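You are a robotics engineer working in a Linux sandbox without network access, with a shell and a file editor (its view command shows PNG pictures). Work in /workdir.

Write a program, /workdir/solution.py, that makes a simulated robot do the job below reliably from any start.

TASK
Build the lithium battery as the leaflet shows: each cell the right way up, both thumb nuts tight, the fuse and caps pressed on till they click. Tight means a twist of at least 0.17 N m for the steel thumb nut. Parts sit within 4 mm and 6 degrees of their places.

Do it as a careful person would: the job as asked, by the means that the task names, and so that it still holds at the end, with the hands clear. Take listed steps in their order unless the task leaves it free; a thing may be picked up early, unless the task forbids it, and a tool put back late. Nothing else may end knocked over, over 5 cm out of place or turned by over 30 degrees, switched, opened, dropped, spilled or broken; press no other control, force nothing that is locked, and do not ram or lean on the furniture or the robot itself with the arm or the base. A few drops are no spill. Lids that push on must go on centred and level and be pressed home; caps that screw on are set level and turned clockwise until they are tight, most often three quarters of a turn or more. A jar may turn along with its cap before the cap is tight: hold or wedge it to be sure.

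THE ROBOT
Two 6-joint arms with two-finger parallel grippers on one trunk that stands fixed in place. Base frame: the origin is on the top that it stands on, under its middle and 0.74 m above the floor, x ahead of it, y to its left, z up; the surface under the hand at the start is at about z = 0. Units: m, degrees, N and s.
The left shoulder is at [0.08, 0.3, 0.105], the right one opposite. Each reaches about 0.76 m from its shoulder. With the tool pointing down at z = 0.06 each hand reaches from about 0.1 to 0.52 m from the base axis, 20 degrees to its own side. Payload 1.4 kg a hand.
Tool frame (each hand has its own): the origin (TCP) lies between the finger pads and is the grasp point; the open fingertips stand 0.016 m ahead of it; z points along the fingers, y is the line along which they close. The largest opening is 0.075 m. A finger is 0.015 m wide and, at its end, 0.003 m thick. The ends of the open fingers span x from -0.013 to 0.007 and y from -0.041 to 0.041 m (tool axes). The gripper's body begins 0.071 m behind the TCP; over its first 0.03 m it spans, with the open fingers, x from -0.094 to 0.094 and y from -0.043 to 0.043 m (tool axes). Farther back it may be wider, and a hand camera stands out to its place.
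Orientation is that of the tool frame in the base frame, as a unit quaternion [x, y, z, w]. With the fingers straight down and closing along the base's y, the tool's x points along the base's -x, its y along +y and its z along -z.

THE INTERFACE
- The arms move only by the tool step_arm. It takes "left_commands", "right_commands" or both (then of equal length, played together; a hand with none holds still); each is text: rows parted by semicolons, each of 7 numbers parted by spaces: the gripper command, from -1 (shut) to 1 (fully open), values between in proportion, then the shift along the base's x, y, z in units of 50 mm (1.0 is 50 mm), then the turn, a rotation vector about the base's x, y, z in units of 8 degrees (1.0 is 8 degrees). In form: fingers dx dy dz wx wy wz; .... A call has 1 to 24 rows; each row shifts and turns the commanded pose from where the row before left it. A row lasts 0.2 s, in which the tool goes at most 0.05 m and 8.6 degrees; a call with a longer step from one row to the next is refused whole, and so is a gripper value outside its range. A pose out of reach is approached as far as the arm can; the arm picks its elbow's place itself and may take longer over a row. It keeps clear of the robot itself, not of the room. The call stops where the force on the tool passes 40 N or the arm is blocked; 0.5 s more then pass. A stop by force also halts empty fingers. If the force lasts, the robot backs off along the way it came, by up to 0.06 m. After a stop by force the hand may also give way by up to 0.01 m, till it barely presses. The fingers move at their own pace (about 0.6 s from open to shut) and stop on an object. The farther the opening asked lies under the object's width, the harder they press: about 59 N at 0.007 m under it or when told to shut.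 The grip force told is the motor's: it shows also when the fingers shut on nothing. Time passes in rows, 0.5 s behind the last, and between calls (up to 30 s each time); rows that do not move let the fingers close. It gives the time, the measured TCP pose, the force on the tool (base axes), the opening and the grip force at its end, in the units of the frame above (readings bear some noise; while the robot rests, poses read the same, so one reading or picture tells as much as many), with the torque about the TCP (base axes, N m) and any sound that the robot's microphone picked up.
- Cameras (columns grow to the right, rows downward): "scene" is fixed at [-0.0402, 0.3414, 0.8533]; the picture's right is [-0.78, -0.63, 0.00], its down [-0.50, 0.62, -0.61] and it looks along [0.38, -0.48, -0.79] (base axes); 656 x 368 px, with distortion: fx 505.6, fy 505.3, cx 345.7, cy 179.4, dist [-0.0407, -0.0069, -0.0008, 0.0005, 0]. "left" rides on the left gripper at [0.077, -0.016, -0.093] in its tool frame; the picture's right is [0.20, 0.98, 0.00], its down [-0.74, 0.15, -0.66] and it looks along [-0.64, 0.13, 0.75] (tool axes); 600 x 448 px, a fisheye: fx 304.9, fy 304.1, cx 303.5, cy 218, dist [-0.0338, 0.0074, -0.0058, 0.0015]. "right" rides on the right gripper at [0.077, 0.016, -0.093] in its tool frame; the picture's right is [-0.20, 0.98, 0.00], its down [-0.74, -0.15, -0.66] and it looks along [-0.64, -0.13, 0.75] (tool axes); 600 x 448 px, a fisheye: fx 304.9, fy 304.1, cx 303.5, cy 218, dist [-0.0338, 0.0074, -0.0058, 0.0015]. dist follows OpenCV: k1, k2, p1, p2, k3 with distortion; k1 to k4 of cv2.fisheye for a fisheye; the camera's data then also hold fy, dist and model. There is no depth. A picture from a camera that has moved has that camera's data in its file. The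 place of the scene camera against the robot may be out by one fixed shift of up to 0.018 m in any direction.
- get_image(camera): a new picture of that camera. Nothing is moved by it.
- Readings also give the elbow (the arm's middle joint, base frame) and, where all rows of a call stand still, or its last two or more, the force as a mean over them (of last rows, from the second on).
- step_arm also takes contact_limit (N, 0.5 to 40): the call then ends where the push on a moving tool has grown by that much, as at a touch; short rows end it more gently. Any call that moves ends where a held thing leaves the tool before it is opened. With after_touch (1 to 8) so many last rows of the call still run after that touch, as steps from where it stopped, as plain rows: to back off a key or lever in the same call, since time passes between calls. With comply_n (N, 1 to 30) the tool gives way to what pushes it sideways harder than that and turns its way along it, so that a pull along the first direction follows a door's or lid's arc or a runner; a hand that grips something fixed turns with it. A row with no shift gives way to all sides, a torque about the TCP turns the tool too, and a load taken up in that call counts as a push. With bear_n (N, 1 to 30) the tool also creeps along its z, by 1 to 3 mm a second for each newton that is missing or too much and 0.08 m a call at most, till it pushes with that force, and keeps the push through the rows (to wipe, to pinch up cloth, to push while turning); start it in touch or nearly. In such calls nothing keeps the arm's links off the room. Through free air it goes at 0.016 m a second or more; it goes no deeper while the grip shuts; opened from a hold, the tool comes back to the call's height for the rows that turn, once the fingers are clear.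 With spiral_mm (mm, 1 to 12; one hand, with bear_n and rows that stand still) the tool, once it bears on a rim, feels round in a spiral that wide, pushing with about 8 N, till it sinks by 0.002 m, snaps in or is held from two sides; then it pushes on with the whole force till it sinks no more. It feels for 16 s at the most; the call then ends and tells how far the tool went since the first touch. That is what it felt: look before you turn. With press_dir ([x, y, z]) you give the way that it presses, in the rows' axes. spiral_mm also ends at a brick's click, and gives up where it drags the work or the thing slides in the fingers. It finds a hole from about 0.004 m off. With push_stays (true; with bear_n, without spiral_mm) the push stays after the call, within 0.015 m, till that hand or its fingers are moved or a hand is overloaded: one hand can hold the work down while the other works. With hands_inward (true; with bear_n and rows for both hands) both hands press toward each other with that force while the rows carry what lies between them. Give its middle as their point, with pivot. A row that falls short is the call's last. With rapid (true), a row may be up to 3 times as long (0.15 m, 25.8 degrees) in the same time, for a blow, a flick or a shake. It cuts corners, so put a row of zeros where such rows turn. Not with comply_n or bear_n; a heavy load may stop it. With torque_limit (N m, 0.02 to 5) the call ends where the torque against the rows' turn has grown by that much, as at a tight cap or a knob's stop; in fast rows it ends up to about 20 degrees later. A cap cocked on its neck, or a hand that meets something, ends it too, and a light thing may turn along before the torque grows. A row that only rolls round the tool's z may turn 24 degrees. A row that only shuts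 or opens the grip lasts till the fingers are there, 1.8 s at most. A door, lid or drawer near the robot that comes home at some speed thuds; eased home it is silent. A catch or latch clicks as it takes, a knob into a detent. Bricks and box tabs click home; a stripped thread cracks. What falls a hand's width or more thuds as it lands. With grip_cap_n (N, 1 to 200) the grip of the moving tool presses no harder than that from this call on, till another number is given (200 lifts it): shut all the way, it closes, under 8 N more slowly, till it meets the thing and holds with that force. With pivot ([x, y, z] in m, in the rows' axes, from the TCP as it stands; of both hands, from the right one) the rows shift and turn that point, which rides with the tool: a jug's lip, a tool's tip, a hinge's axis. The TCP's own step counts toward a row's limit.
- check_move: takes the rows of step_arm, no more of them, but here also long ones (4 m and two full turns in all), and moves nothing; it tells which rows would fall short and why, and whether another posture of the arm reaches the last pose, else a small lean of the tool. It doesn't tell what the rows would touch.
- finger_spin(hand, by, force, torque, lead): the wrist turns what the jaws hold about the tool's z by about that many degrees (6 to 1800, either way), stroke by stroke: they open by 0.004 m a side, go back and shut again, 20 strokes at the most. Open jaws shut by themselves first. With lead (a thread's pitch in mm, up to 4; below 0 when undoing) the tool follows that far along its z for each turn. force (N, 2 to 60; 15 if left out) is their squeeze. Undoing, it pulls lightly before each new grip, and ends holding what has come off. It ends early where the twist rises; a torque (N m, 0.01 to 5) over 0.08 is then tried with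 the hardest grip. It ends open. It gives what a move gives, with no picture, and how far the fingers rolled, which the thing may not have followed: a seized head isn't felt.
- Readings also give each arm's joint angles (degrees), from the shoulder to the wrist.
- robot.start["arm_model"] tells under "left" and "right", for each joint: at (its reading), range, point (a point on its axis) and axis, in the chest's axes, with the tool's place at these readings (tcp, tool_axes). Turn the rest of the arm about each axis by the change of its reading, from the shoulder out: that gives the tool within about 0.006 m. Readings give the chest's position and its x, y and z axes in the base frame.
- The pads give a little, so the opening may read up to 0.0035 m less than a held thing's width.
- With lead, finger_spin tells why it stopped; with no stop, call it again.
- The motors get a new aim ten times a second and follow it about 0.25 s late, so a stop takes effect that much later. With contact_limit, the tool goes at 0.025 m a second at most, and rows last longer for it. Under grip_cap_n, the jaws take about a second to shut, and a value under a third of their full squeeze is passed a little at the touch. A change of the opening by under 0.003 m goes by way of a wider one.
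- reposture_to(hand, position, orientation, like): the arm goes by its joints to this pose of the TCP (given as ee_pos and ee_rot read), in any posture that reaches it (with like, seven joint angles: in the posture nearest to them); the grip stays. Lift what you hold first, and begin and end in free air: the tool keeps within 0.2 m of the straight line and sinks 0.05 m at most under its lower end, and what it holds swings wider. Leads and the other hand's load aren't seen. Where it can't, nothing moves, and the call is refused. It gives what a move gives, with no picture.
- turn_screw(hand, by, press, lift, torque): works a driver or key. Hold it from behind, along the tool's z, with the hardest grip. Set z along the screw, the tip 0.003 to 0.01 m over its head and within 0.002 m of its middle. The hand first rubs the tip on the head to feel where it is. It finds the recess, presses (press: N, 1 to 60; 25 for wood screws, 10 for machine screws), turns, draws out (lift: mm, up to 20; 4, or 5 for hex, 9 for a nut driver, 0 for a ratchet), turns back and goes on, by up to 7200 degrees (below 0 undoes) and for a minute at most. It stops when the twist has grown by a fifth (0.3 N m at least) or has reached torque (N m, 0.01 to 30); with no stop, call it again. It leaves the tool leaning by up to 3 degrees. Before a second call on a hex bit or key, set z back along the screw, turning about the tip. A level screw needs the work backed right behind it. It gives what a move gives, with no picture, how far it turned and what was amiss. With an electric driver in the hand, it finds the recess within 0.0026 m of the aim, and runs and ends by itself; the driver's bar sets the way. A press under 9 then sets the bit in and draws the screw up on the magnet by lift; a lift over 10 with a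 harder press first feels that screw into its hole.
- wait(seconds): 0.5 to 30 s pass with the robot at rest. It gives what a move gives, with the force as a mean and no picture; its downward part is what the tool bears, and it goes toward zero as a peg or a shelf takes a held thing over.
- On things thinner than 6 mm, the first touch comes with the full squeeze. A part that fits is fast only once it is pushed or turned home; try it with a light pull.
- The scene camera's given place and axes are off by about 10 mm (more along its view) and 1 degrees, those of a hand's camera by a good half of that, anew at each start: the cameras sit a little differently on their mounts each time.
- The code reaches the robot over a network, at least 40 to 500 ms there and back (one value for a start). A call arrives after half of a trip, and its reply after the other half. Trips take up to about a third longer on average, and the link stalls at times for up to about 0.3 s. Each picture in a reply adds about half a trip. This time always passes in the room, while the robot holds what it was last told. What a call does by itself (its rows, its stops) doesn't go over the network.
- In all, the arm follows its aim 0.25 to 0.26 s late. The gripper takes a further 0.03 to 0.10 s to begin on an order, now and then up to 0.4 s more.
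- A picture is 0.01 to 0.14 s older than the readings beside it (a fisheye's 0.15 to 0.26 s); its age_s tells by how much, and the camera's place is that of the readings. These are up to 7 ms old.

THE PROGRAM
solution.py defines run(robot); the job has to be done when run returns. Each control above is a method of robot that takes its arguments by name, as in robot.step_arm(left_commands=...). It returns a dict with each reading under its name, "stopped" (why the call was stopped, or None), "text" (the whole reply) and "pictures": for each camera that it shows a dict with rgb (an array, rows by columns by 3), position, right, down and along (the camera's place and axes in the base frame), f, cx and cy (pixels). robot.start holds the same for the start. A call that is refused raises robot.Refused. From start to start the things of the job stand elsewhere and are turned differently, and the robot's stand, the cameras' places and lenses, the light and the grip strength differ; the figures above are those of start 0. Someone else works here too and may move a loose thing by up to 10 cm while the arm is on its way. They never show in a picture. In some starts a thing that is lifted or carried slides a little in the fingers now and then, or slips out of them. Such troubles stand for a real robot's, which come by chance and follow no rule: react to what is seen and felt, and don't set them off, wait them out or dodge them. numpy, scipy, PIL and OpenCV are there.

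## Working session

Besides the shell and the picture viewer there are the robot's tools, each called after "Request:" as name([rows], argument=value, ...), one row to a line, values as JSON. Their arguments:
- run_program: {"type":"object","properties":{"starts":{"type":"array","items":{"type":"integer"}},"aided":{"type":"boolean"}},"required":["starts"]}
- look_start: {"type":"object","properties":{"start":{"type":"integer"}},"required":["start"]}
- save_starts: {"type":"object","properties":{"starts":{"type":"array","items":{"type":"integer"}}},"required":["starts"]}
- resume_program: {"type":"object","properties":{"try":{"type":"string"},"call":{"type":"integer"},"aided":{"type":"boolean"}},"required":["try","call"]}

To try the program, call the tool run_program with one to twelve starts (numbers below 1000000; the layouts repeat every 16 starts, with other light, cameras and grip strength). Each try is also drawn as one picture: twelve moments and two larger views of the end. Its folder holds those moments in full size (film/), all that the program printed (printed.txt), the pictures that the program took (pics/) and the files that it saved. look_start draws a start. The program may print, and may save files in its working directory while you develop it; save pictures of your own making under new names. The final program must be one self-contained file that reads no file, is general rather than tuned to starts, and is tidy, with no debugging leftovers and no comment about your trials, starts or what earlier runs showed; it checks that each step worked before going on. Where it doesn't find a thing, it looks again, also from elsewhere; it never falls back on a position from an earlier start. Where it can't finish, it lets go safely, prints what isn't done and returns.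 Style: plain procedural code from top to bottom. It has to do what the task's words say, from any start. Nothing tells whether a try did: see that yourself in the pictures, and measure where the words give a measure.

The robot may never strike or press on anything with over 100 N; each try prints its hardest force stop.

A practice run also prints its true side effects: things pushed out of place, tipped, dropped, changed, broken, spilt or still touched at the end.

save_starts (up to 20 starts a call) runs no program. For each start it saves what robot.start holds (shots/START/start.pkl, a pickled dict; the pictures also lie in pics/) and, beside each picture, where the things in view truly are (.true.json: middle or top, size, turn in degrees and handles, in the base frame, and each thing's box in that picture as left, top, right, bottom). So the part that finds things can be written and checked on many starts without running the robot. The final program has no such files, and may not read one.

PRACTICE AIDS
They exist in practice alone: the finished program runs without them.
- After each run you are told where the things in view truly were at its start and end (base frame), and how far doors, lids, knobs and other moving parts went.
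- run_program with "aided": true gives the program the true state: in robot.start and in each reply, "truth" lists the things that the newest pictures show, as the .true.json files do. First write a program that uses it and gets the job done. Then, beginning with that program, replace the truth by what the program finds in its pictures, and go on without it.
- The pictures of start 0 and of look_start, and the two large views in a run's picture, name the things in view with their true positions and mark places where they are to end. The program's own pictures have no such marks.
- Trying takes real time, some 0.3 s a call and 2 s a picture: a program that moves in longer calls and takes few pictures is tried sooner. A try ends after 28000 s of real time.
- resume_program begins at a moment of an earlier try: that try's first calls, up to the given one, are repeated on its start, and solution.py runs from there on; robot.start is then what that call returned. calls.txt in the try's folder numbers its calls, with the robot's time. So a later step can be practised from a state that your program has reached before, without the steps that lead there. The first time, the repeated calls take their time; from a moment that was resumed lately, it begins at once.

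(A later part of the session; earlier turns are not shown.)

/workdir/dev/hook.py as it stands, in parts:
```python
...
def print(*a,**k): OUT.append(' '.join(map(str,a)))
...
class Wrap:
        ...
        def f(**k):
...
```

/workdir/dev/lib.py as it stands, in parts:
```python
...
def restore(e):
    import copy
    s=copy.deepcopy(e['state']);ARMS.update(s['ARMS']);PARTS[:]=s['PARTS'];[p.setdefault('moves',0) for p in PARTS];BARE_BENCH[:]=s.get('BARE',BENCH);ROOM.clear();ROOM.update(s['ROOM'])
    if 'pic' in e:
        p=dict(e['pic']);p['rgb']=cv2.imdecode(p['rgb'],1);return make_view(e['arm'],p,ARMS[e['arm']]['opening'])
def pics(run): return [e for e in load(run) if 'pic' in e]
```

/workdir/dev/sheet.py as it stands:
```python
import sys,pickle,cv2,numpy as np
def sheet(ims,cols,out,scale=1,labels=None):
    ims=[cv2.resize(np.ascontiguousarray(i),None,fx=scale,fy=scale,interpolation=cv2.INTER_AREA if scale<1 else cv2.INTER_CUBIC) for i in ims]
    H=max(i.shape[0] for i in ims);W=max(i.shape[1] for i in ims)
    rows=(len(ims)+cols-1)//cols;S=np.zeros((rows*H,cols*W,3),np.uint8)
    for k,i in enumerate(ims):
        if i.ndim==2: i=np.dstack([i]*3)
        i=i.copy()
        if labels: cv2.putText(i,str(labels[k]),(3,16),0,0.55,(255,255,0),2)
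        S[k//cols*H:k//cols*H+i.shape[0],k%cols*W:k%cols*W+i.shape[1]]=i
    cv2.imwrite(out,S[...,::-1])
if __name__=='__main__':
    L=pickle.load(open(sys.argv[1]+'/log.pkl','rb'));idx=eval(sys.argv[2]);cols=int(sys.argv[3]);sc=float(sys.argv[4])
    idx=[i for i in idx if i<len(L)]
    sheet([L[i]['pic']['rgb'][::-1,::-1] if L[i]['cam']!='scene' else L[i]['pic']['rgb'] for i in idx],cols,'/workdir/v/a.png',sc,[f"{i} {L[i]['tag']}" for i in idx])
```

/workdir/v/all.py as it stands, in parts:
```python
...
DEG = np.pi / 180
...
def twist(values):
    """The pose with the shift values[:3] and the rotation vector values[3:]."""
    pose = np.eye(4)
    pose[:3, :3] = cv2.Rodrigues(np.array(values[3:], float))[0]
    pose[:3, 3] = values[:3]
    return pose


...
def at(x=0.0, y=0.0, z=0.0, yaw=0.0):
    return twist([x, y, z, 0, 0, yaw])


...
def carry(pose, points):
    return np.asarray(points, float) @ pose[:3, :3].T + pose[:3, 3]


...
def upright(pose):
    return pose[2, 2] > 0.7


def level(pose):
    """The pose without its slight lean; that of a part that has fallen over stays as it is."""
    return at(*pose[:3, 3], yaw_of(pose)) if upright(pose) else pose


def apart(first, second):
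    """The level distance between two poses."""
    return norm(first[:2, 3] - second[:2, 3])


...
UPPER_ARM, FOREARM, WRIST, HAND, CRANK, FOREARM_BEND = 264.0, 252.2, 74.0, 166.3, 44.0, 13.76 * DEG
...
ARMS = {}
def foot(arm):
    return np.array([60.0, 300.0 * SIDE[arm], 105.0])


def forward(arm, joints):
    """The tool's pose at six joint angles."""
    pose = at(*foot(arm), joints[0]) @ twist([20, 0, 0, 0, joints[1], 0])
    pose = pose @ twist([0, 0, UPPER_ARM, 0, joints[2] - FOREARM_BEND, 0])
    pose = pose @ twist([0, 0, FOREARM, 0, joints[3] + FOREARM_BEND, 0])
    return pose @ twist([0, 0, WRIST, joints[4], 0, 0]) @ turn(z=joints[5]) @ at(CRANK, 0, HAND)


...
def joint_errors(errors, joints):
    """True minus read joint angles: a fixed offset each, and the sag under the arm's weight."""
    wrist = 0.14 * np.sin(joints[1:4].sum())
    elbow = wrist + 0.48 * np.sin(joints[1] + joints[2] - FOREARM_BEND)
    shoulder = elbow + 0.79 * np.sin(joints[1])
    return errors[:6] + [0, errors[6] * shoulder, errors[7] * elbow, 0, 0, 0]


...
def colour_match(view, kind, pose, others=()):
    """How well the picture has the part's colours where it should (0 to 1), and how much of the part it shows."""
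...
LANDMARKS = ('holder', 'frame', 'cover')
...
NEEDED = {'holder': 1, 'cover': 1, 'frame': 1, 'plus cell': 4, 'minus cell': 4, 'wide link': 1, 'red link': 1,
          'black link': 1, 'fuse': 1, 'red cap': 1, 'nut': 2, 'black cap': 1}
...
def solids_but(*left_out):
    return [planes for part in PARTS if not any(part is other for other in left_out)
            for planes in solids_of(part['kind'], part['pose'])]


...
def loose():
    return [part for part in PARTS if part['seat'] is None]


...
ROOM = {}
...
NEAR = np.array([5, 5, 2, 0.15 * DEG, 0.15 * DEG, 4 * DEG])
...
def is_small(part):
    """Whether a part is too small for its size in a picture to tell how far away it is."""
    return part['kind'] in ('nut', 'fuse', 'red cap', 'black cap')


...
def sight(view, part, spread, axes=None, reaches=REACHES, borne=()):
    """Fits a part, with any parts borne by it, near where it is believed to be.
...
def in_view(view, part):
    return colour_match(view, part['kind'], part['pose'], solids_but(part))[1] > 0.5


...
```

View /workdir/v/a.png

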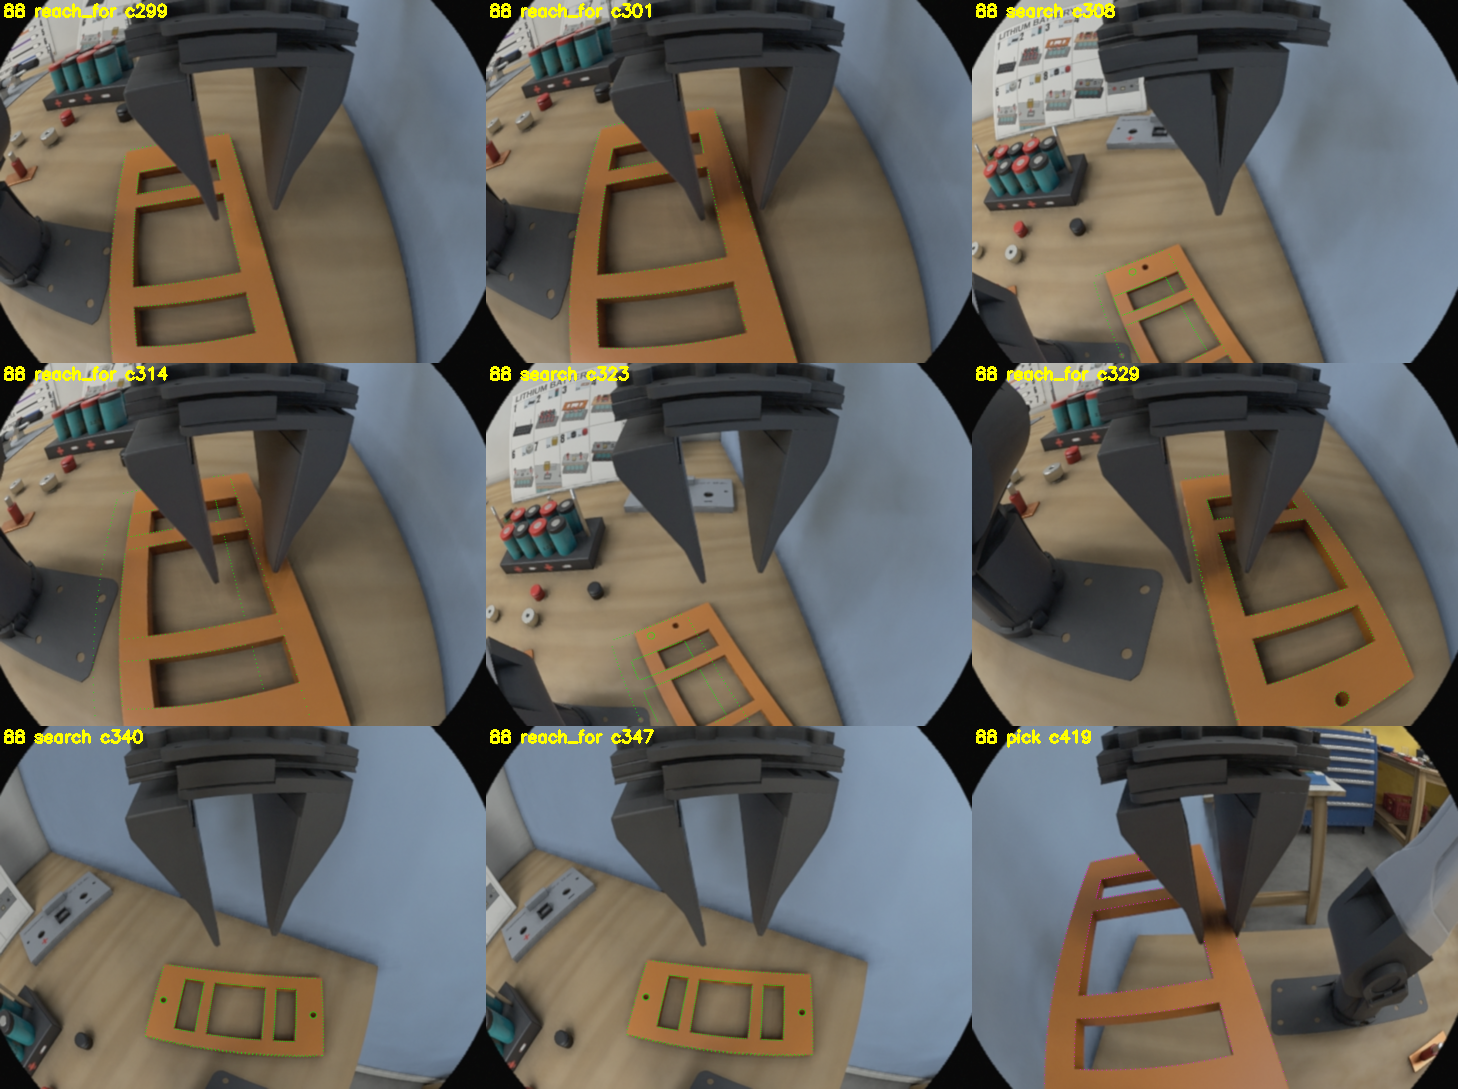

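View /workdir/v/b.png

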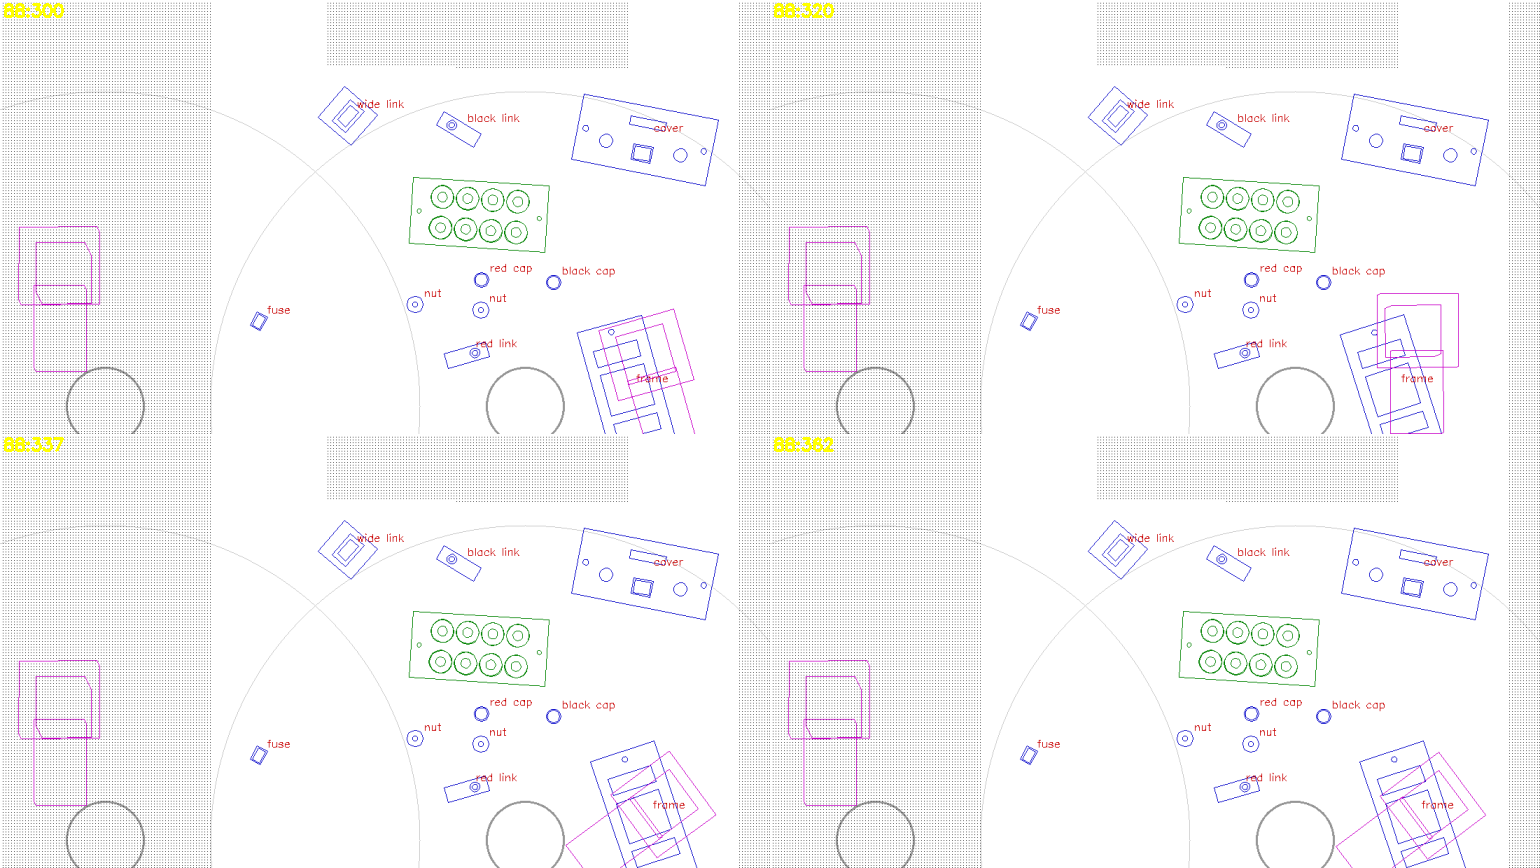

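```bash
cd /workdir; export OMP_NUM_THREADS=1; cat > /tmp/t.py <<'EOF'
exec(open('/workdir/dev/lib.py').read())
L=pics('041_start88')
def links(arm,j):
    j=j+joint_errors(ARMS[arm]['errors'],j)
    a=at(*foot(arm), j[0]) @ twist([20, 0, 0, 0, j[1], 0]);b=a@ twist([0, 0, UPPER_ARM, 0, j[2] - FOREARM_BEND, 0])
    c=b @ twist([0, 0, FOREARM, 0, j[3] + FOREARM_BEND, 0]);d=c@twist([0, 0, WRIST, j[4], 0, 0]);t=forward(arm,j)
    motor = carry(t @ at(-CRANK, 0, -HAND, -j[5]), [[-108, -32, 0], [-108, 32, 0]])
    return 'elb',b[:3,3].round(),'j4',c[:3,3].round(),'j5',d[:3,3].round(),'tcp',t[:3,3].round(),'mot',motor[:,1].min().round(),'J',(j/DEG).round()
for e in L:
    c=e['state']['calls']
    if 295<c<420 and e['tag'] in('search','reach_for'):
        v=restore(e);print(c,e['tag'][:3],*links('right',ARMS['right']['joints']))
print(ROOM['wall'])
EOF
python3 /tmp/t.py
```

```text
297 rea elb [  32. -239.  354.] j4 [ 135. -462.  410.] j5 [ 136. -466.  336.] tcp [  95. -489.  171.] mot -577.0 J [-65. -19. 110.  86.   1. -81.]
299 rea elb [  38. -249.  358.] j4 [ 134. -473.  291.] j5 [ 134. -473.  217.] tcp [  93. -484.   51.] mot -585.0 J [-67. -17. 136.  61.  -0. -83.]
301 rea elb [  42. -261.  361.] j4 [ 139. -472.  263.] j5 [ 139. -472.  189.] tcp [  96. -484.   23.] mot -584.0 J [-65. -14. 140.  53.   0. -81.]
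308 sea elb [  35. -259.  360.] j4 [ 163. -469.  419.] j5 [ 166. -474.  345.] tcp [ 127. -488.  178.] mot -583.0 J [-59. -15. 105.  85.   1. -59.]
310 rea elb [  32. -239.  354.] j4 [ 137. -465.  396.] j5 [ 137. -465.  322.] tcp [  95. -480.  156.] mot -577.0 J [-65. -19. 114.  85.   0. -83.]
312 rea elb [  34. -244.  356.] j4 [ 136. -465.  292.] j5 [ 136. -465.  218.] tcp [  93. -477.   51.] mot -577.0 J [-65. -18. 137.  62.  -0. -82.]
314 rea elb [  37. -250.  358.] j4 [ 137. -463.  268.] j5 [ 137. -463.  194.] tcp [  94. -476.   28.] mot -575.0 J [-65. -17. 141.  55.   0. -82.]
323 sea elb [  32. -256.  359.] j4 [ 164. -463.  418.] j5 [ 167. -469.  344.] tcp [ 129. -483.  177.] mot -577.0 J [-58. -16. 106.  85.   1. -58.]
325 rea elb [ -34. -177.  303.] j4 [ 107. -361.  401.] j5 [ 117. -375.  329.] tcp [  83. -433.  171.] mot -477.0 J [-53. -42. 122.  86.   7. -72.]
327 rea elb [   9. -199.  333.] j4 [ 121. -421.  291.] j5 [ 121. -420.  217.] tcp [  79. -434.   50.] mot -531.0 J [-63. -30. 144.  67.  -0. -82.]
329 rea elb [   9. -203.  335.] j4 [ 123. -418.  269.] j5 [ 123. -418.  195.] tcp [  81. -432.   29.] mot -529.0 J [-62. -29. 148.  61.  -0. -80.]
340 sea elb [  50. -262.  362.] j4 [ 112. -498.  425.] j5 [ 112. -499.  351.] tcp [  85. -464.  185.] mot -611.0 J [-75. -13. 102.  90.   0. -22.]
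342 rea elb [  50. -262.  362.] j4 [ 112. -499.  425.] j5 [ 112. -499.  351.] tcp [  85. -464.  185.] mot -611.0 J [-75. -13. 102.  91.   0. -22.]
344 rea elb [  50. -262.  362.] j4 [ 112. -499.  425.] j5 [ 112. -499.  351.] tcp [  85. -464.  185.] mot -611.0 J [-75. -13. 102.  91.   0. -22.]
347 rea elb [  49. -259.  362.] j4 [ 112. -498.  413.] j5 [ 112. -499.  339.] tcp [  85. -465.  172.] mot -611.0 J [-75. -14. 106.  87.   0. -22.]
358 sea elb [  50. -262.  362.] j4 [ 111. -499.  425.] j5 [ 111. -499.  351.] tcp [  84. -464.  184.] mot -611.0 J [-76. -13. 102.  91.   0. -23.]
361 rea elb [  50. -262.  362.] j4 [ 110. -499.  425.] j5 [ 110. -499.  351.] tcp [  83. -464.  184.] mot -611.0 J [-76. -13. 102.  91.   0. -23.]
366 sea elb [  17. -231.  349.] j4 [ 145. -437.  418.] j5 [ 150. -445.  345.] tcp [ 113. -466.  178.] mot -553.0 J [-58. -23. 110.  85.   2. -58.]
368 rea elb [   1. -152.  299.] j4 [  86. -364.  407.] j5 [  93. -382.  335.] tcp [  80. -433.  172.] mot -491.0 J [-68. -43. 121.  86.  -4. -87.]
370 rea elb [  26. -190.  332.] j4 [ 100. -428.  294.] j5 [ 100. -427.  220.] tcp [  80. -433.   50.] mot -540.0 J [-73. -31. 143.  68.  -8. -91.]
372 rea elb [  27. -192.  333.] j4 [  99. -427.  273.] j5 [  99. -426.  199.] tcp [  79. -432.   28.] mot -539.0 J [-73. -30. 148.  63.  -8. -91.]
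384 sea elb [ 123. -287.  365.] j4 [ 365. -239.  418.] j5 [ 368. -238.  344.] tcp [ 331. -235.  176.] mot -249.0 J [11. 10. 82. 86. -1. 11.]
387 rea elb [   0. -150.  297.] j4 [  85. -361.  405.] j5 [  92. -380.  334.] tcp [  78. -432.  171.] mot -489.0 J [-68. -43. 122.  86.  -4. -87.]
389 rea elb [  28. -189.  332.] j4 [  98. -429.  295.] j5 [  97. -428.  221.] tcp [  78. -434.   50.] mot -541.0 J [-74. -31. 143.  68.  -8. -92.]
391 rea elb [  26. -194.  334.] j4 [ 101. -427.  273.] j5 [ 101. -426.  199.] tcp [  81. -431.   28.] mot -539.0 J [-72. -30. 148.  63.  -8. -90.]
403 sea elb [  51. -261.  362.] j4 [ 105. -498.  426.] j5 [ 106. -499.  352.] tcp [  82. -464.  186.] mot -611.0 J [-77. -13. 102.  91.  -0. -21.]
406 rea elb [  51. -261.  362.] j4 [ 105. -498.  426.] j5 [ 106. -499.  352.] tcp [  82. -464.  186.] mot -611.0 J [-77. -13. 102.  91.  -0. -21.]
409 rea elb [  51. -261.  362.] j4 [ 105. -498.  426.] j5 [ 106. -499.  352.] tcp [  82. -464.  186.] mot -611.0 J [-77. -13. 102.  91.  -0. -21.]
412 rea elb [  51. -261.  362.] j4 [ 105. -498.  426.] j5 [ 106. -499.  352.] tcp [  82. -464.  186.] mot -611.0 J [-77. -13. 102.  91.  -0. -21.]
[[  0.    1.    0.  602.7]]
```

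```bash
cd /workdir; export OMP_NUM_THREADS=1; cat > /tmp/t.py <<'EOF'
exec(open('/workdir/dev/lib.py').read())
import collections
def go(r):
    out=[]
    for e in pics(r):
        if e['tag']!='reach_for': continue
        v=restore(e)
        if not loose(): continue
        p=min(loose(),key=lambda p:apart(p['pose'],v['tool'])-45*(p['kind'] in LANDMARKS))
        if not in_view(v,p) or not upright(p['pose']): continue
        p['pose']=at(z=-p['pose'][2,3])@level(p['pose'])
        pose, support, _ = sight(v, p, NEAR * [1, 1, 0.15 if is_small(p) else 1, 1, 1, 1], at(*p['pose'][:3, 3]))
        out.append((p['kind'],support * np.sqrt(colour_match(v, p['kind'], pose, solids_but(p))[0]),r[-2:],e['state']['calls']))
    return out
from multiprocessing import Pool
R=sum(Pool(2).map(go,['041_start%d'%k for k in range(78,90)],1),[])
for k in NEEDED:
    x=sorted(r for r in R if r[0]==k)
    if x: print(k,len(x),np.percentile([r[1] for r in x],[10,50,90]),' '.join('%.2f(%s:%d)'%r[1:] for r in x[:9]))
EOF
time python3 /tmp/t.py;  CROP=0,600,0,448 RAW=1 R=041 python3 dev/multi.py 3 0.27 79:401,403,405,586,588,590 83:104,380,382
```

```text
cover 30 [0.64 0.72 0.78] 0.57(88:598) 0.60(85:647) 0.62(86:547) 0.64(84:771) 0.68(86:545) 0.69(82:439) 0.70(81:651) 0.70(88:596) 0.71(85:645)
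frame 73 [0.82 0.86 0.93] 0.37(88:314) 0.38(88:312) 0.42(88:310) 0.79(88:372) 0.81(81:380) 0.82(88:409) 0.82(88:406) 0.82(88:412) 0.82(88:329)
plus cell 155 [0.39 0.55 0.64] 0.11(81:312) 0.12(81:293) 0.28(86:33) 0.28(87:223) 0.29(87:83) 0.32(87:221) 0.35(86:101) 0.35(83:62) 0.35(84:101)
minus cell 154 [0.34 0.52 0.65] 0.21(89:96) 0.26(87:196) 0.27(81:114) 0.28(83:89) 0.29(86:279) 0.31(83:93) 0.31(83:108) 0.31(86:69) 0.31(80:282)
wide link 32 [0.53 0.68 0.82] 0.37(88:464) 0.46(88:462) 0.49(81:412) 0.52(82:285) 0.54(82:287) 0.57(81:410) 0.58(78:294) 0.58(82:334) 0.58(88:460)
red link 48 [0.5  0.58 0.68] 0.40(86:460) 0.45(83:234) 0.47(78:357) 0.47(88:518) 0.48(79:393) 0.50(78:353) 0.50(80:689) 0.51(80:370) 0.51(86:458)
black link 47 [0.3  0.56 0.68] 0.01(88:553) 0.02(79:462) 0.24(81:493) 0.25(81:491) 0.30(81:489) 0.30(81:480) 0.33(81:478) 0.34(81:476) 0.36(86:491)
fuse 43 [0.38 0.55 0.67] 0.13(84:1121) 0.18(84:1098) 0.22(84:1091) 0.23(84:1105) 0.38(89:34) 0.39(88:38) 0.41(82:35) 0.44(87:819) 0.45(83:254)
red cap 32 [0.32 0.52 0.65] 0.21(86:884) 0.22(86:893) 0.28(81:994) 0.32(80:1092) 0.33(86:882) 0.36(86:891) 0.36(86:903) 0.39(80:1090) 0.39(88:915)
nut 77 [0.34 0.52 0.63] 0.20(83:406) 0.23(85:780) 0.26(83:432) 0.29(88:657) 0.30(86:632) 0.31(88:626) 0.32(82:501) 0.33(83:455) 0.34(85:778)
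black cap 30 [0.35 0.56 0.67] 0.26(81:1026) 0.27(80:1129) 0.27(84:1209) 0.36(80:1127) 0.36(84:1207) 0.40(81:1024) 0.45(88:958) 0.48(88:956) 0.50(80:1125)
real	0m36.507s
user	1m1.505s
sys	0m2.133s
```

View /workdir/v/a.png

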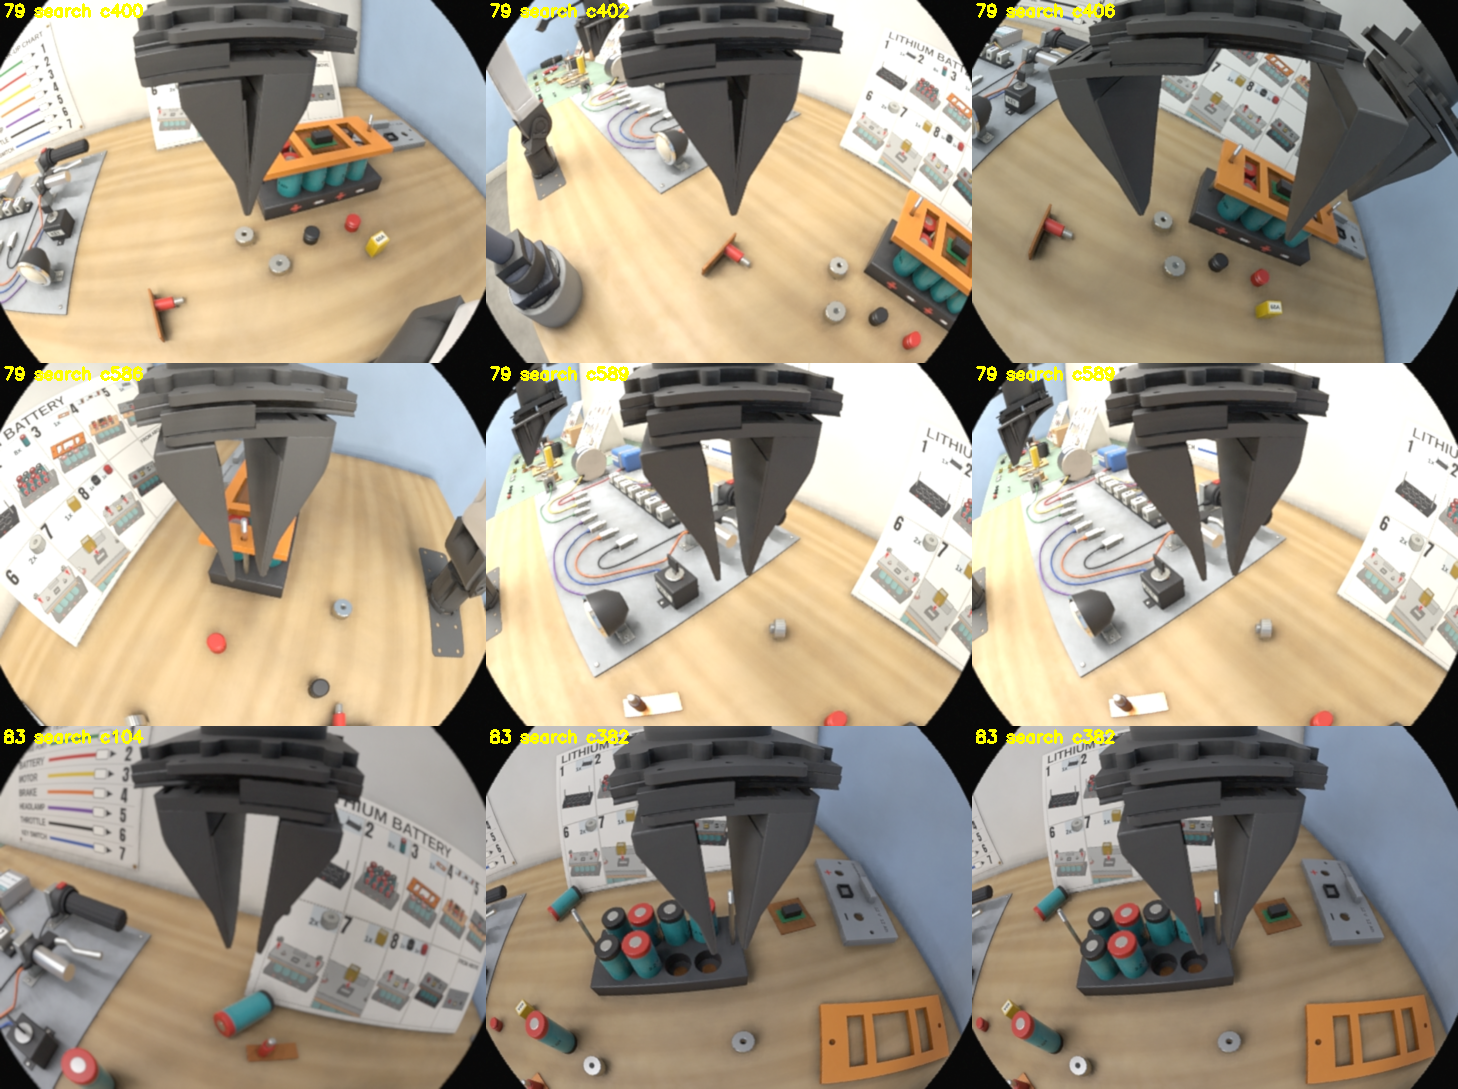

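```bash
cd /workdir; wc -l src/*.py; ls dev runs | head -100
```

```text
  127 src/1_geometry.py
  209 src/2_shapes.py
  218 src/3_vision.py
   64 src/4_calib.py
  134 src/5_find.py
  139 src/6_motion.py
  244 src/7_plan.py
   86 src/8_survey.py
  185 src/90_track.py
  264 src/91_handle.py
  120 src/92_nuts.py
  194 src/93_task.py
 1984 total
dev:
base.py
dims.py
e1.py
e10.py
e11.py
e2.py
e3.py
e4.py
e5.py
e6.py
e7.py
e8.py
e9.py
fit0.py
full.py
hook.py
kin.py
lg.sh
lib.py
map.py
mk.py
moved.py
multi.py
pl.py
redo.py
sheet.py
sl.py
sl2.py
src_039
src_041
st.py
sub.py
t1.py
t10.py
t11.py
t2.py
t3.py
t4.py
t5.py
t6.py
t7.py
t8.py
t9.py
vw.py
x0.py

runs:
002_start0
004_start4
005_start0
006_start4
007_start16
007_start17
007_start18
007_start19
007_start21
007_start22
007_start23
007_start24
008_start25
008_start27
008_start28
008_start29
008_start30
008_start31
008_start32
008_start33
008_start34
008_start35
008_start38
008_start40
009_start0
009_start1
009_start2
010_start0
010_start1
011_start0
011_start1
012_start0
012_start1
013_start0
014_start0
015_start0
016_start0
017_start0
018_start0
019_start0
020_start1
021_start0
022_start0
023_start0
024_start0
025_start0
026_start0
027_start0
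028_start0
029_start0
030_start0
031_start0
```

```bash
cd /workdir; cat src/0*.py src/1_*.py src/2_*.py
```

```text
"""Builds the lithium battery of the leaflet.

Every part is found by fitting its shape to the edges in a hand camera's picture. The same fit
tells how a part sits in the fingers and where its seat is, so that each part is steered in by
sight and then checked. Lengths are in mm and angles in radians; a pose is a 4 x 4 matrix.
"""
import itertools

import cv2
import numpy as np
from numpy.linalg import inv, norm
from scipy.optimize import least_squares
from scipy.spatial import ConvexHull
from scipy.spatial.transform import Rotation

DEG = np.pi / 180


# ---------------------------------------------------------------- poses

def twist(values):
    """The pose with the shift values[:3] and the rotation vector values[3:]."""
    pose = np.eye(4)
    pose[:3, :3] = cv2.Rodrigues(np.array(values[3:], float))[0]
    pose[:3, 3] = values[:3]
    return pose


def untwist(pose):
    axis = (pose - pose.T)[[2, 0, 1], [1, 2, 0]]
    return np.concatenate([pose[:3, 3], axis * np.arctan2(norm(axis), pose.trace() - 2) / (norm(axis) + 1e-15)])


def at(x=0.0, y=0.0, z=0.0, yaw=0.0):
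    return twist([x, y, z, 0, 0, yaw])


def turn(x=0.0, y=0.0, z=0.0):
    return twist([0, 0, 0, x, y, z])


def carry(pose, points):
    return np.asarray(points, float) @ pose[:3, :3].T + pose[:3, 3]


def yaw_of(pose):
    return np.arctan2(pose[1, 0], pose[0, 0])


def upright(pose):
    return pose[2, 2] > 0.7


def level(pose):
    """The pose without its slight lean; that of a part that has fallen over stays as it is."""
    return at(*pose[:3, 3], yaw_of(pose)) if upright(pose) else pose


def apart(first, second):
    """The level distance between two poses."""
    return norm(first[:2, 3] - second[:2, 3])


# ---------------------------------------------------------------- arms

SIDE = {'left': 1, 'right': -1}
UPPER_ARM, FOREARM, WRIST, HAND, CRANK, FOREARM_BEND = 264.0, 252.2, 74.0, 166.3, 44.0, 13.76 * DEG
LOWEST = np.array([-148, -88, 20, -88, -88, -118]) * DEG
HIGHEST = np.array([148, 118, 175, 88, 88, 118]) * DEG
DOWN = turn(y=np.pi)
OPEN = 75.0
GIVEN_MOUNT = {'right': twist([77.5, 16.1, -93.5, -29.51 * DEG, -36.21 * DEG, 96.79 * DEG])}
GIVEN_MOUNT['left'] = np.diag([1, -1, 1, 1]) @ GIVEN_MOUNT['right'] @ np.diag([-1, 1, 1, 1])

# For each arm: its calibration, its last command and reading, and what it holds.
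ARMS = {}


def foot(arm):
    return np.array([60.0, 300.0 * SIDE[arm], 105.0])


def forward(arm, joints):
    """The tool's pose at six joint angles."""
    pose = at(*foot(arm), joints[0]) @ twist([20, 0, 0, 0, joints[1], 0])
    pose = pose @ twist([0, 0, UPPER_ARM, 0, joints[2] - FOREARM_BEND, 0])
    pose = pose @ twist([0, 0, FOREARM, 0, joints[3] + FOREARM_BEND, 0])
    return pose @ twist([0, 0, WRIST, joints[4], 0, 0]) @ turn(z=joints[5]) @ at(CRANK, 0, HAND)


def inverse(arm, pose):
    """The joint angles for a tool pose; out of reach, those of the stretched arm."""
    wrist = carry(pose, [-CRANK, 0, -HAND]) - foot(arm)
    swing = np.arctan2(wrist[1], wrist[0])
    axes = turn(z=-swing)[:3, :3] @ pose[:3, :3]
    pitch = np.arctan2(axes[0, 2], axes[2, 2]) % (2 * np.pi)
    out = np.hypot(wrist[0], wrist[1]) - 20 - WRIST * np.sin(pitch)
    up = wrist[2] - WRIST * np.cos(pitch)
    elbow = np.arccos(np.clip((out ** 2 + up ** 2 - UPPER_ARM ** 2 - FOREARM ** 2) / (2 * UPPER_ARM * FOREARM), -1, 1))
    shoulder = np.arctan2(out, up) - np.arctan2(FOREARM * np.sin(elbow), UPPER_ARM + FOREARM * np.cos(elbow))
    elbow += FOREARM_BEND
    return np.array([swing, shoulder, elbow, pitch - shoulder - elbow,
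                     -np.arcsin(np.clip(axes[1, 2], -1, 1)), np.arctan2(axes[1, 0], axes[1, 1])])


def joint_errors(errors, joints):
    """True minus read joint angles: a fixed offset each, and the sag under the arm's weight."""
    wrist = 0.14 * np.sin(joints[1:4].sum())
    elbow = wrist + 0.48 * np.sin(joints[1] + joints[2] - FOREARM_BEND)
    shoulder = elbow + 0.79 * np.sin(joints[1])
    return errors[:6] + [0, errors[6] * shoulder, errors[7] * elbow, 0, 0, 0]


def tool_at(arm, joints):
    """Where the tool truly is when the joints read so."""
    return forward(arm, joints + joint_errors(ARMS[arm]['errors'], joints))


def joints_for(arm, pose):
    """What the joints read when the tool truly has this pose."""
    joints = inverse(arm, pose)
    return joints - joint_errors(ARMS[arm]['errors'], joints)


def leeway(joints):
    return min((joints - LOWEST).min(), (HIGHEST - joints).min())


# ---------------------------------------------------------------- shapes
# A part is a list of upright prisms (round?, x, y, width, depth, bottom, top, colour); a prism
# without colour is a hole. X runs from the battery's plus end to its minus end and Y from its
# marked side to its back.

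def block(x, y, width, depth, bottom, top, colour=None):
    return False, x, y, width, depth, bottom, top, colour


def disc(x, y, radius, bottom, top, colour=None):
    return True, x, y, 2 * radius, 2 * radius, bottom, top, colour


def cell(upper, lower):
    return [disc(0, 0, 16, 61.7, 69.5, upper), disc(0, 0, 16, 8.6, 61.7, 'teal'), disc(0, 0, 16, 0.5, 8.6, lower),
            disc(0, 0, 7, 69.5, 70, 'steel')]


def terminal(colour):
    return [block(0, 0, 22, 62, 0, 2.4, 'orange'), disc(0, -12, 6.95, 2.4, 24.8, colour), disc(0, -12, 3.85, 24.8, 37.6, 'steel')]


def cap(colour):
    return [disc(0, 0, 10.35, 0.4, 16.1, colour), disc(0, 0, 8.65, 16.1, 17.9, colour)]


COLOURS = ('unseen', 'black', 'bench', 'grey', 'teal', 'green', 'red', 'orange', 'yellow', 'steel')
COLUMNS, ROWS, RODS = (-54, -18, 18, 54), (-22, 22), (-86, 86)
SHAPES = {
    'holder': [block(0, 0, 194.1, 94.7, 0, 26, 'black')] + [disc(x, 0, 3, 26, 113, 'steel') for x in RODS]
              + [disc(x, y, 16.55, 6, 26) for x in COLUMNS for y in ROWS],
    'plus cell': cell('red', 'black'),
    'minus cell': cell('black', 'red'),
    'frame': [block(0, 0, 195.3, 95.5, 0, 9, 'orange'), block(0, 0, 60, 64, 0, 9), block(-54, 0, 24, 64, 0, 9),
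              block(54, 0, 24, 64, 0, 9)] + [disc(x, 0, 4, 0, 9) for x in RODS],
    'red link': terminal('red'),
    'black link': terminal('black'),
    'wide link': [block(0, 0, 58, 62, 0, 2.4, 'orange'), block(0, 0, 40, 26, 2.4, 4, 'green'),
                  block(0, 0, 27.5, 15.5, 4, 16.6, 'black')],
    'cover': [block(0, 0, 195.5, 95.6, 0, 14.7, 'grey'), block(0, 23.7, 51.3, 11.8, 14.7, 30.4, 'grey'),
              block(0, -20, 27.7, 22.6, 14.7, 22.6, 'black'), block(0, -20, 23.2, 18.2, 14.7, 22.6)]
             + [disc(x, -12, 9.45, 0, 14.7) for x in (-54, 54)] + [disc(x, 0, 3.95, 0, 14.7) for x in RODS],
    'nut': [disc(0, 0, 11.7, 5.3, 17, 'steel'), disc(0, 0, 3.75, 0, 17)],
    'fuse': [block(0, 0, 21.5, 16.5, 1.5, 27, 'yellow'), block(0, 0, 18.4, 12.2, 27, 27.1, 'grey')],
    'red cap': cap('red'),
    'black cap': cap('black'),
    # Rough outlines, to look for the one and to keep clear of the other.
    'lying cell': [block(0, 0, 53, 32, 12, 20, 'teal')],
    'battery': [block(0, 0, 196, 96, 0, 100, 'grey'), block(0, 0, 196, 60, 100, 118, 'grey')],
}
CELLS = ('plus cell', 'minus cell')
# A fallen cell's pose against the spot under its middle.
LYING = at(-35, 0, 16) @ turn(y=np.pi / 2)
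# The turn about its upright axis after which a part looks the same; 0 for a round part.
PERIOD = dict.fromkeys(SHAPES, 0.0)
PERIOD.update(dict.fromkeys(['holder', 'frame', 'wide link', 'fuse', 'lying cell'], np.pi))
PERIOD.update(dict.fromkeys(['red link', 'black link', 'cover'], 2 * np.pi))
# A finger's sections along the tool's z: (z, least x, greatest x, thickness).
FINGER = ((16, -6.5, 7.3, 2.6), (-13, -26.6, 8.5, 6.8), (-48, -50.5, 9.5, 20.3), (-71, -66, 10, 26))
PALM, CAMERA, WRIST_BODY = block(-42, 0, 104, 112, -110, -58), block(45, 0, 118, 72, -128, -86), block(-44, 0, 70, 70, -230, -110)


def line(start, end, step=3.5):
    """Samples along an edge: rows of a point and the edge's direction."""
    start, span = np.array(start, float), np.subtract(end, start)
    count = max(2, round(norm(span) / step))
    shares = 0.03 + 0.94 * (np.arange(count) + 0.5) / count
    return np.hstack([start + shares[:, None] * span, np.tile(span / norm(span), (count, 1))])


def corners(prism, z):
    is_round, x, y, width, depth = prism[:5]
    if is_round:
        angles = np.arange(16) * np.pi / 8
        return np.c_[x + width / 2 * np.cos(angles), y + width / 2 * np.sin(angles), np.full(16, z)]
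    return np.array([[x + i * width / 2, y + j * depth / 2, z] for i, j in ((-1, -1), (1, -1), (1, 1), (-1, 1))])


def outline(prism, z):
    is_round, x, y, width, depth = prism[:5]
    if is_round:
        angles = np.linspace(0, 2 * np.pi, int(12 + width / 2), endpoint=False)
        cos, sin = np.cos(angles), np.sin(angles)
        return np.c_[x + width / 2 * cos, y + width / 2 * sin, z + 0 * cos, -sin, cos, 0 * cos]
    points = corners(prism, z)
    return np.vstack([line(points[i - 1], points[i], 1.8 + width / 80) for i in range(4)])


def level_edges(shape):
    """The outlines of the tops and, where the colour changes there, of the bottoms; the thin rods show neither."""
    edges = []
    for prism in (prism for prism in shape if prism[3] > 6):
        edges.append(outline(prism, prism[6]))
        if prism[7] and not any(other[6:] == (prism[5], prism[7]) for other in shape):
            edges.append(outline(prism, prism[5]))
    return np.vstack(edges)


def upright_edges(shape, eye):
    """The corners of the blocks and the contours of the discs, as seen from the eye."""
    edges = []
    for prism in shape:
        is_round, x, y, width, _, bottom, top, colour = prism
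        if not colour or top - bottom < 5:
            continue
        feet = corners(prism, 0)
        if is_round:
            aside = np.arccos(min(1.0, width / 2 / np.hypot(eye[0] - x, eye[1] - y)))
            angles = np.arctan2(eye[1] - y, eye[0] - x) + np.array([-aside, aside])
            feet = np.c_[x + width / 2 * np.cos(angles), y + width / 2 * np.sin(angles), [0, 0]]
        edges += [line(point + [0, 0, bottom + 1], point + [0, 0, top - 1]) for point in feet]
    return np.vstack(edges)


def finger_edges():
    edges = []
    for side, (near, far) in itertools.product((-1, 1), zip(FINGER[:2], FINGER[1:3])):
        edges.append(line(*[(high, side * (OPEN / 2 + thick), z) for z, _, high, thick in (near, far)], 2.5))
        edges.append(line(*[(low, side * OPEN / 2, z) for z, low, _, _ in (near, far)], 2.5))
        if near is FINGER[0]:
            edges.append(line((near[1], side * OPEN / 2, near[0]), (near[2], side * OPEN / 2, near[0]), 1.5))
    return np.vstack(edges)


def level_grid(xs, ys, z):
    return np.stack(np.broadcast_arrays(xs[:, None], ys[None, :], z), axis=-1)


def gap(prism, points):
    """How far the points lie outside the prism's outline, seen from above."""
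    offsets = np.abs(points[..., :2] - prism[1:3])
    if prism[0]:
        return norm(offsets, axis=-1) - prism[3] / 2
    return (offsets - np.divide(prism[3:5], 2)).max(axis=-1)


def on_top(shape, prism, points):
    """Which points lie on the bare top of one of a shape's prisms."""
    return np.all([gap(prism, points) < -0.5]
                  + [gap(other, points) > 0.5 for other in shape if other is not prism and other[5] <= prism[6] <= other[6]
                     and (not other[7] or other[6] > prism[6])], axis=0)


def skin(shape):
    """Points on a shape's tops and sides, the same drawn in a little from the contours, and their colours."""
    points, inner, colours = [], [], []
    for prism in (prism for prism in shape if prism[7]):
        _, x, y, width, depth, bottom, top, colour = prism
        step = 2 + width / 100
        grid = level_grid(x + np.arange(1 - width / 2, width / 2, step), y + np.arange(1 - depth / 2, depth / 2, step), top)
        sides = [outline(prism, z)[:, :3] for z in np.linspace(bottom + 1, top - 1, int((top - bottom) / 3.5) + 1)]
        points.append(np.vstack([grid[on_top(shape, prism, grid)]] + sides * (top - bottom > 3)))
        inner.append(points[-1] - (points[-1] - [x, y, 0]) * [3 / width, 3 / depth, 0])
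        colours += [COLOURS.index(colour)] * len(points[-1])
    return np.vstack(points), np.vstack(inner), np.array(colours)


def faces(points):
    """The planes (normal, offset) that bound the points' convex hull."""
    return np.unique(ConvexHull(points).equations.round(5), axis=0)


def prism_faces(prism):
    return faces(np.vstack([corners(prism, prism[5]), corners(prism, prism[6])]))


def finger_faces(side, near, far):
    return faces([(x, side * y, z) for z, low, high, thick in (near, far) for x in (low, high) for y in (0, thick)])


EDGES = {kind: level_edges(shape) for kind, shape in SHAPES.items()}
EDGES['plus cell'] = EDGES['minus cell'] = np.vstack([outline(disc(0, 0, radius, z, z), z) for radius, z in (
    (15.8, 0.8), (16, 8.6), (16, 61.7), (15.5, 69.8), (6.85, 70))])
SKINS = {kind: skin(shape) for kind, shape in SHAPES.items()}
SOLIDS = {kind: [prism_faces(prism) for prism in shape if prism[7]] for kind, shape in SHAPES.items()}
SOLIDS['plus cell'] = SOLIDS['minus cell'] = [prism_faces(disc(0, 0, 16, 0.5, 69.8))]
SOLIDS['frame'] = ([prism_faces(block(0, y, 195.3, 15.8, 0, 9)) for y in (-39.9, 39.9)]
                   + [prism_faces(block(side * x, 0, width, 70, 0, 9)) for side in (-1, 1) for x, width in ((36, 12), (81.8, 31.6))])
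FINGER_SOLIDS = [(side, finger_faces(side, near, far)) for side in (-1, 1) for near, far in zip(FINGER, FINGER[1:])]
BODY_SOLIDS = [prism_faces(prism) for prism in (PALM, WRIST_BODY, CAMERA)]
FINGER_EDGES = finger_edges()


def solids_of(kind, pose):
    back = inv(pose)
    return [planes @ back for planes in SOLIDS[kind]]


def hand_solids(tool, opening):
    """The fingers, the palm, the wrist and, last, the camera."""
    back = inv(tool)
    fingers = [planes @ at(y=-side * opening / 2) for side, planes in FINGER_SOLIDS]
    return [planes @ back for planes in fingers + BODY_SOLIDS]


def entry(planes, eye, points, grown=0.0):
    """The share of the way from the eye to each point at which a solid is met; inf for a miss."""
    height = planes[:, :3] @ eye + planes[:, 3] - grown
    slope = (points - eye) @ planes[:, :3].T
    share = -height / np.where(np.abs(slope) < 1e-9, 1e-9, slope)
    enters = np.where(slope < -1e-9, share, 0).max(axis=1)
    leaves = np.where(slope < -1e-9, np.inf, share).min(axis=1)
    return np.where(enters < leaves, enters, np.inf)


def hidden(solids, eye, points, grown):
    return np.any([entry(planes, eye, points, grown) < 1 for planes in solids] + [np.zeros(len(points))], axis=0)
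cat: 'src/0*.py': No such file or directory
```

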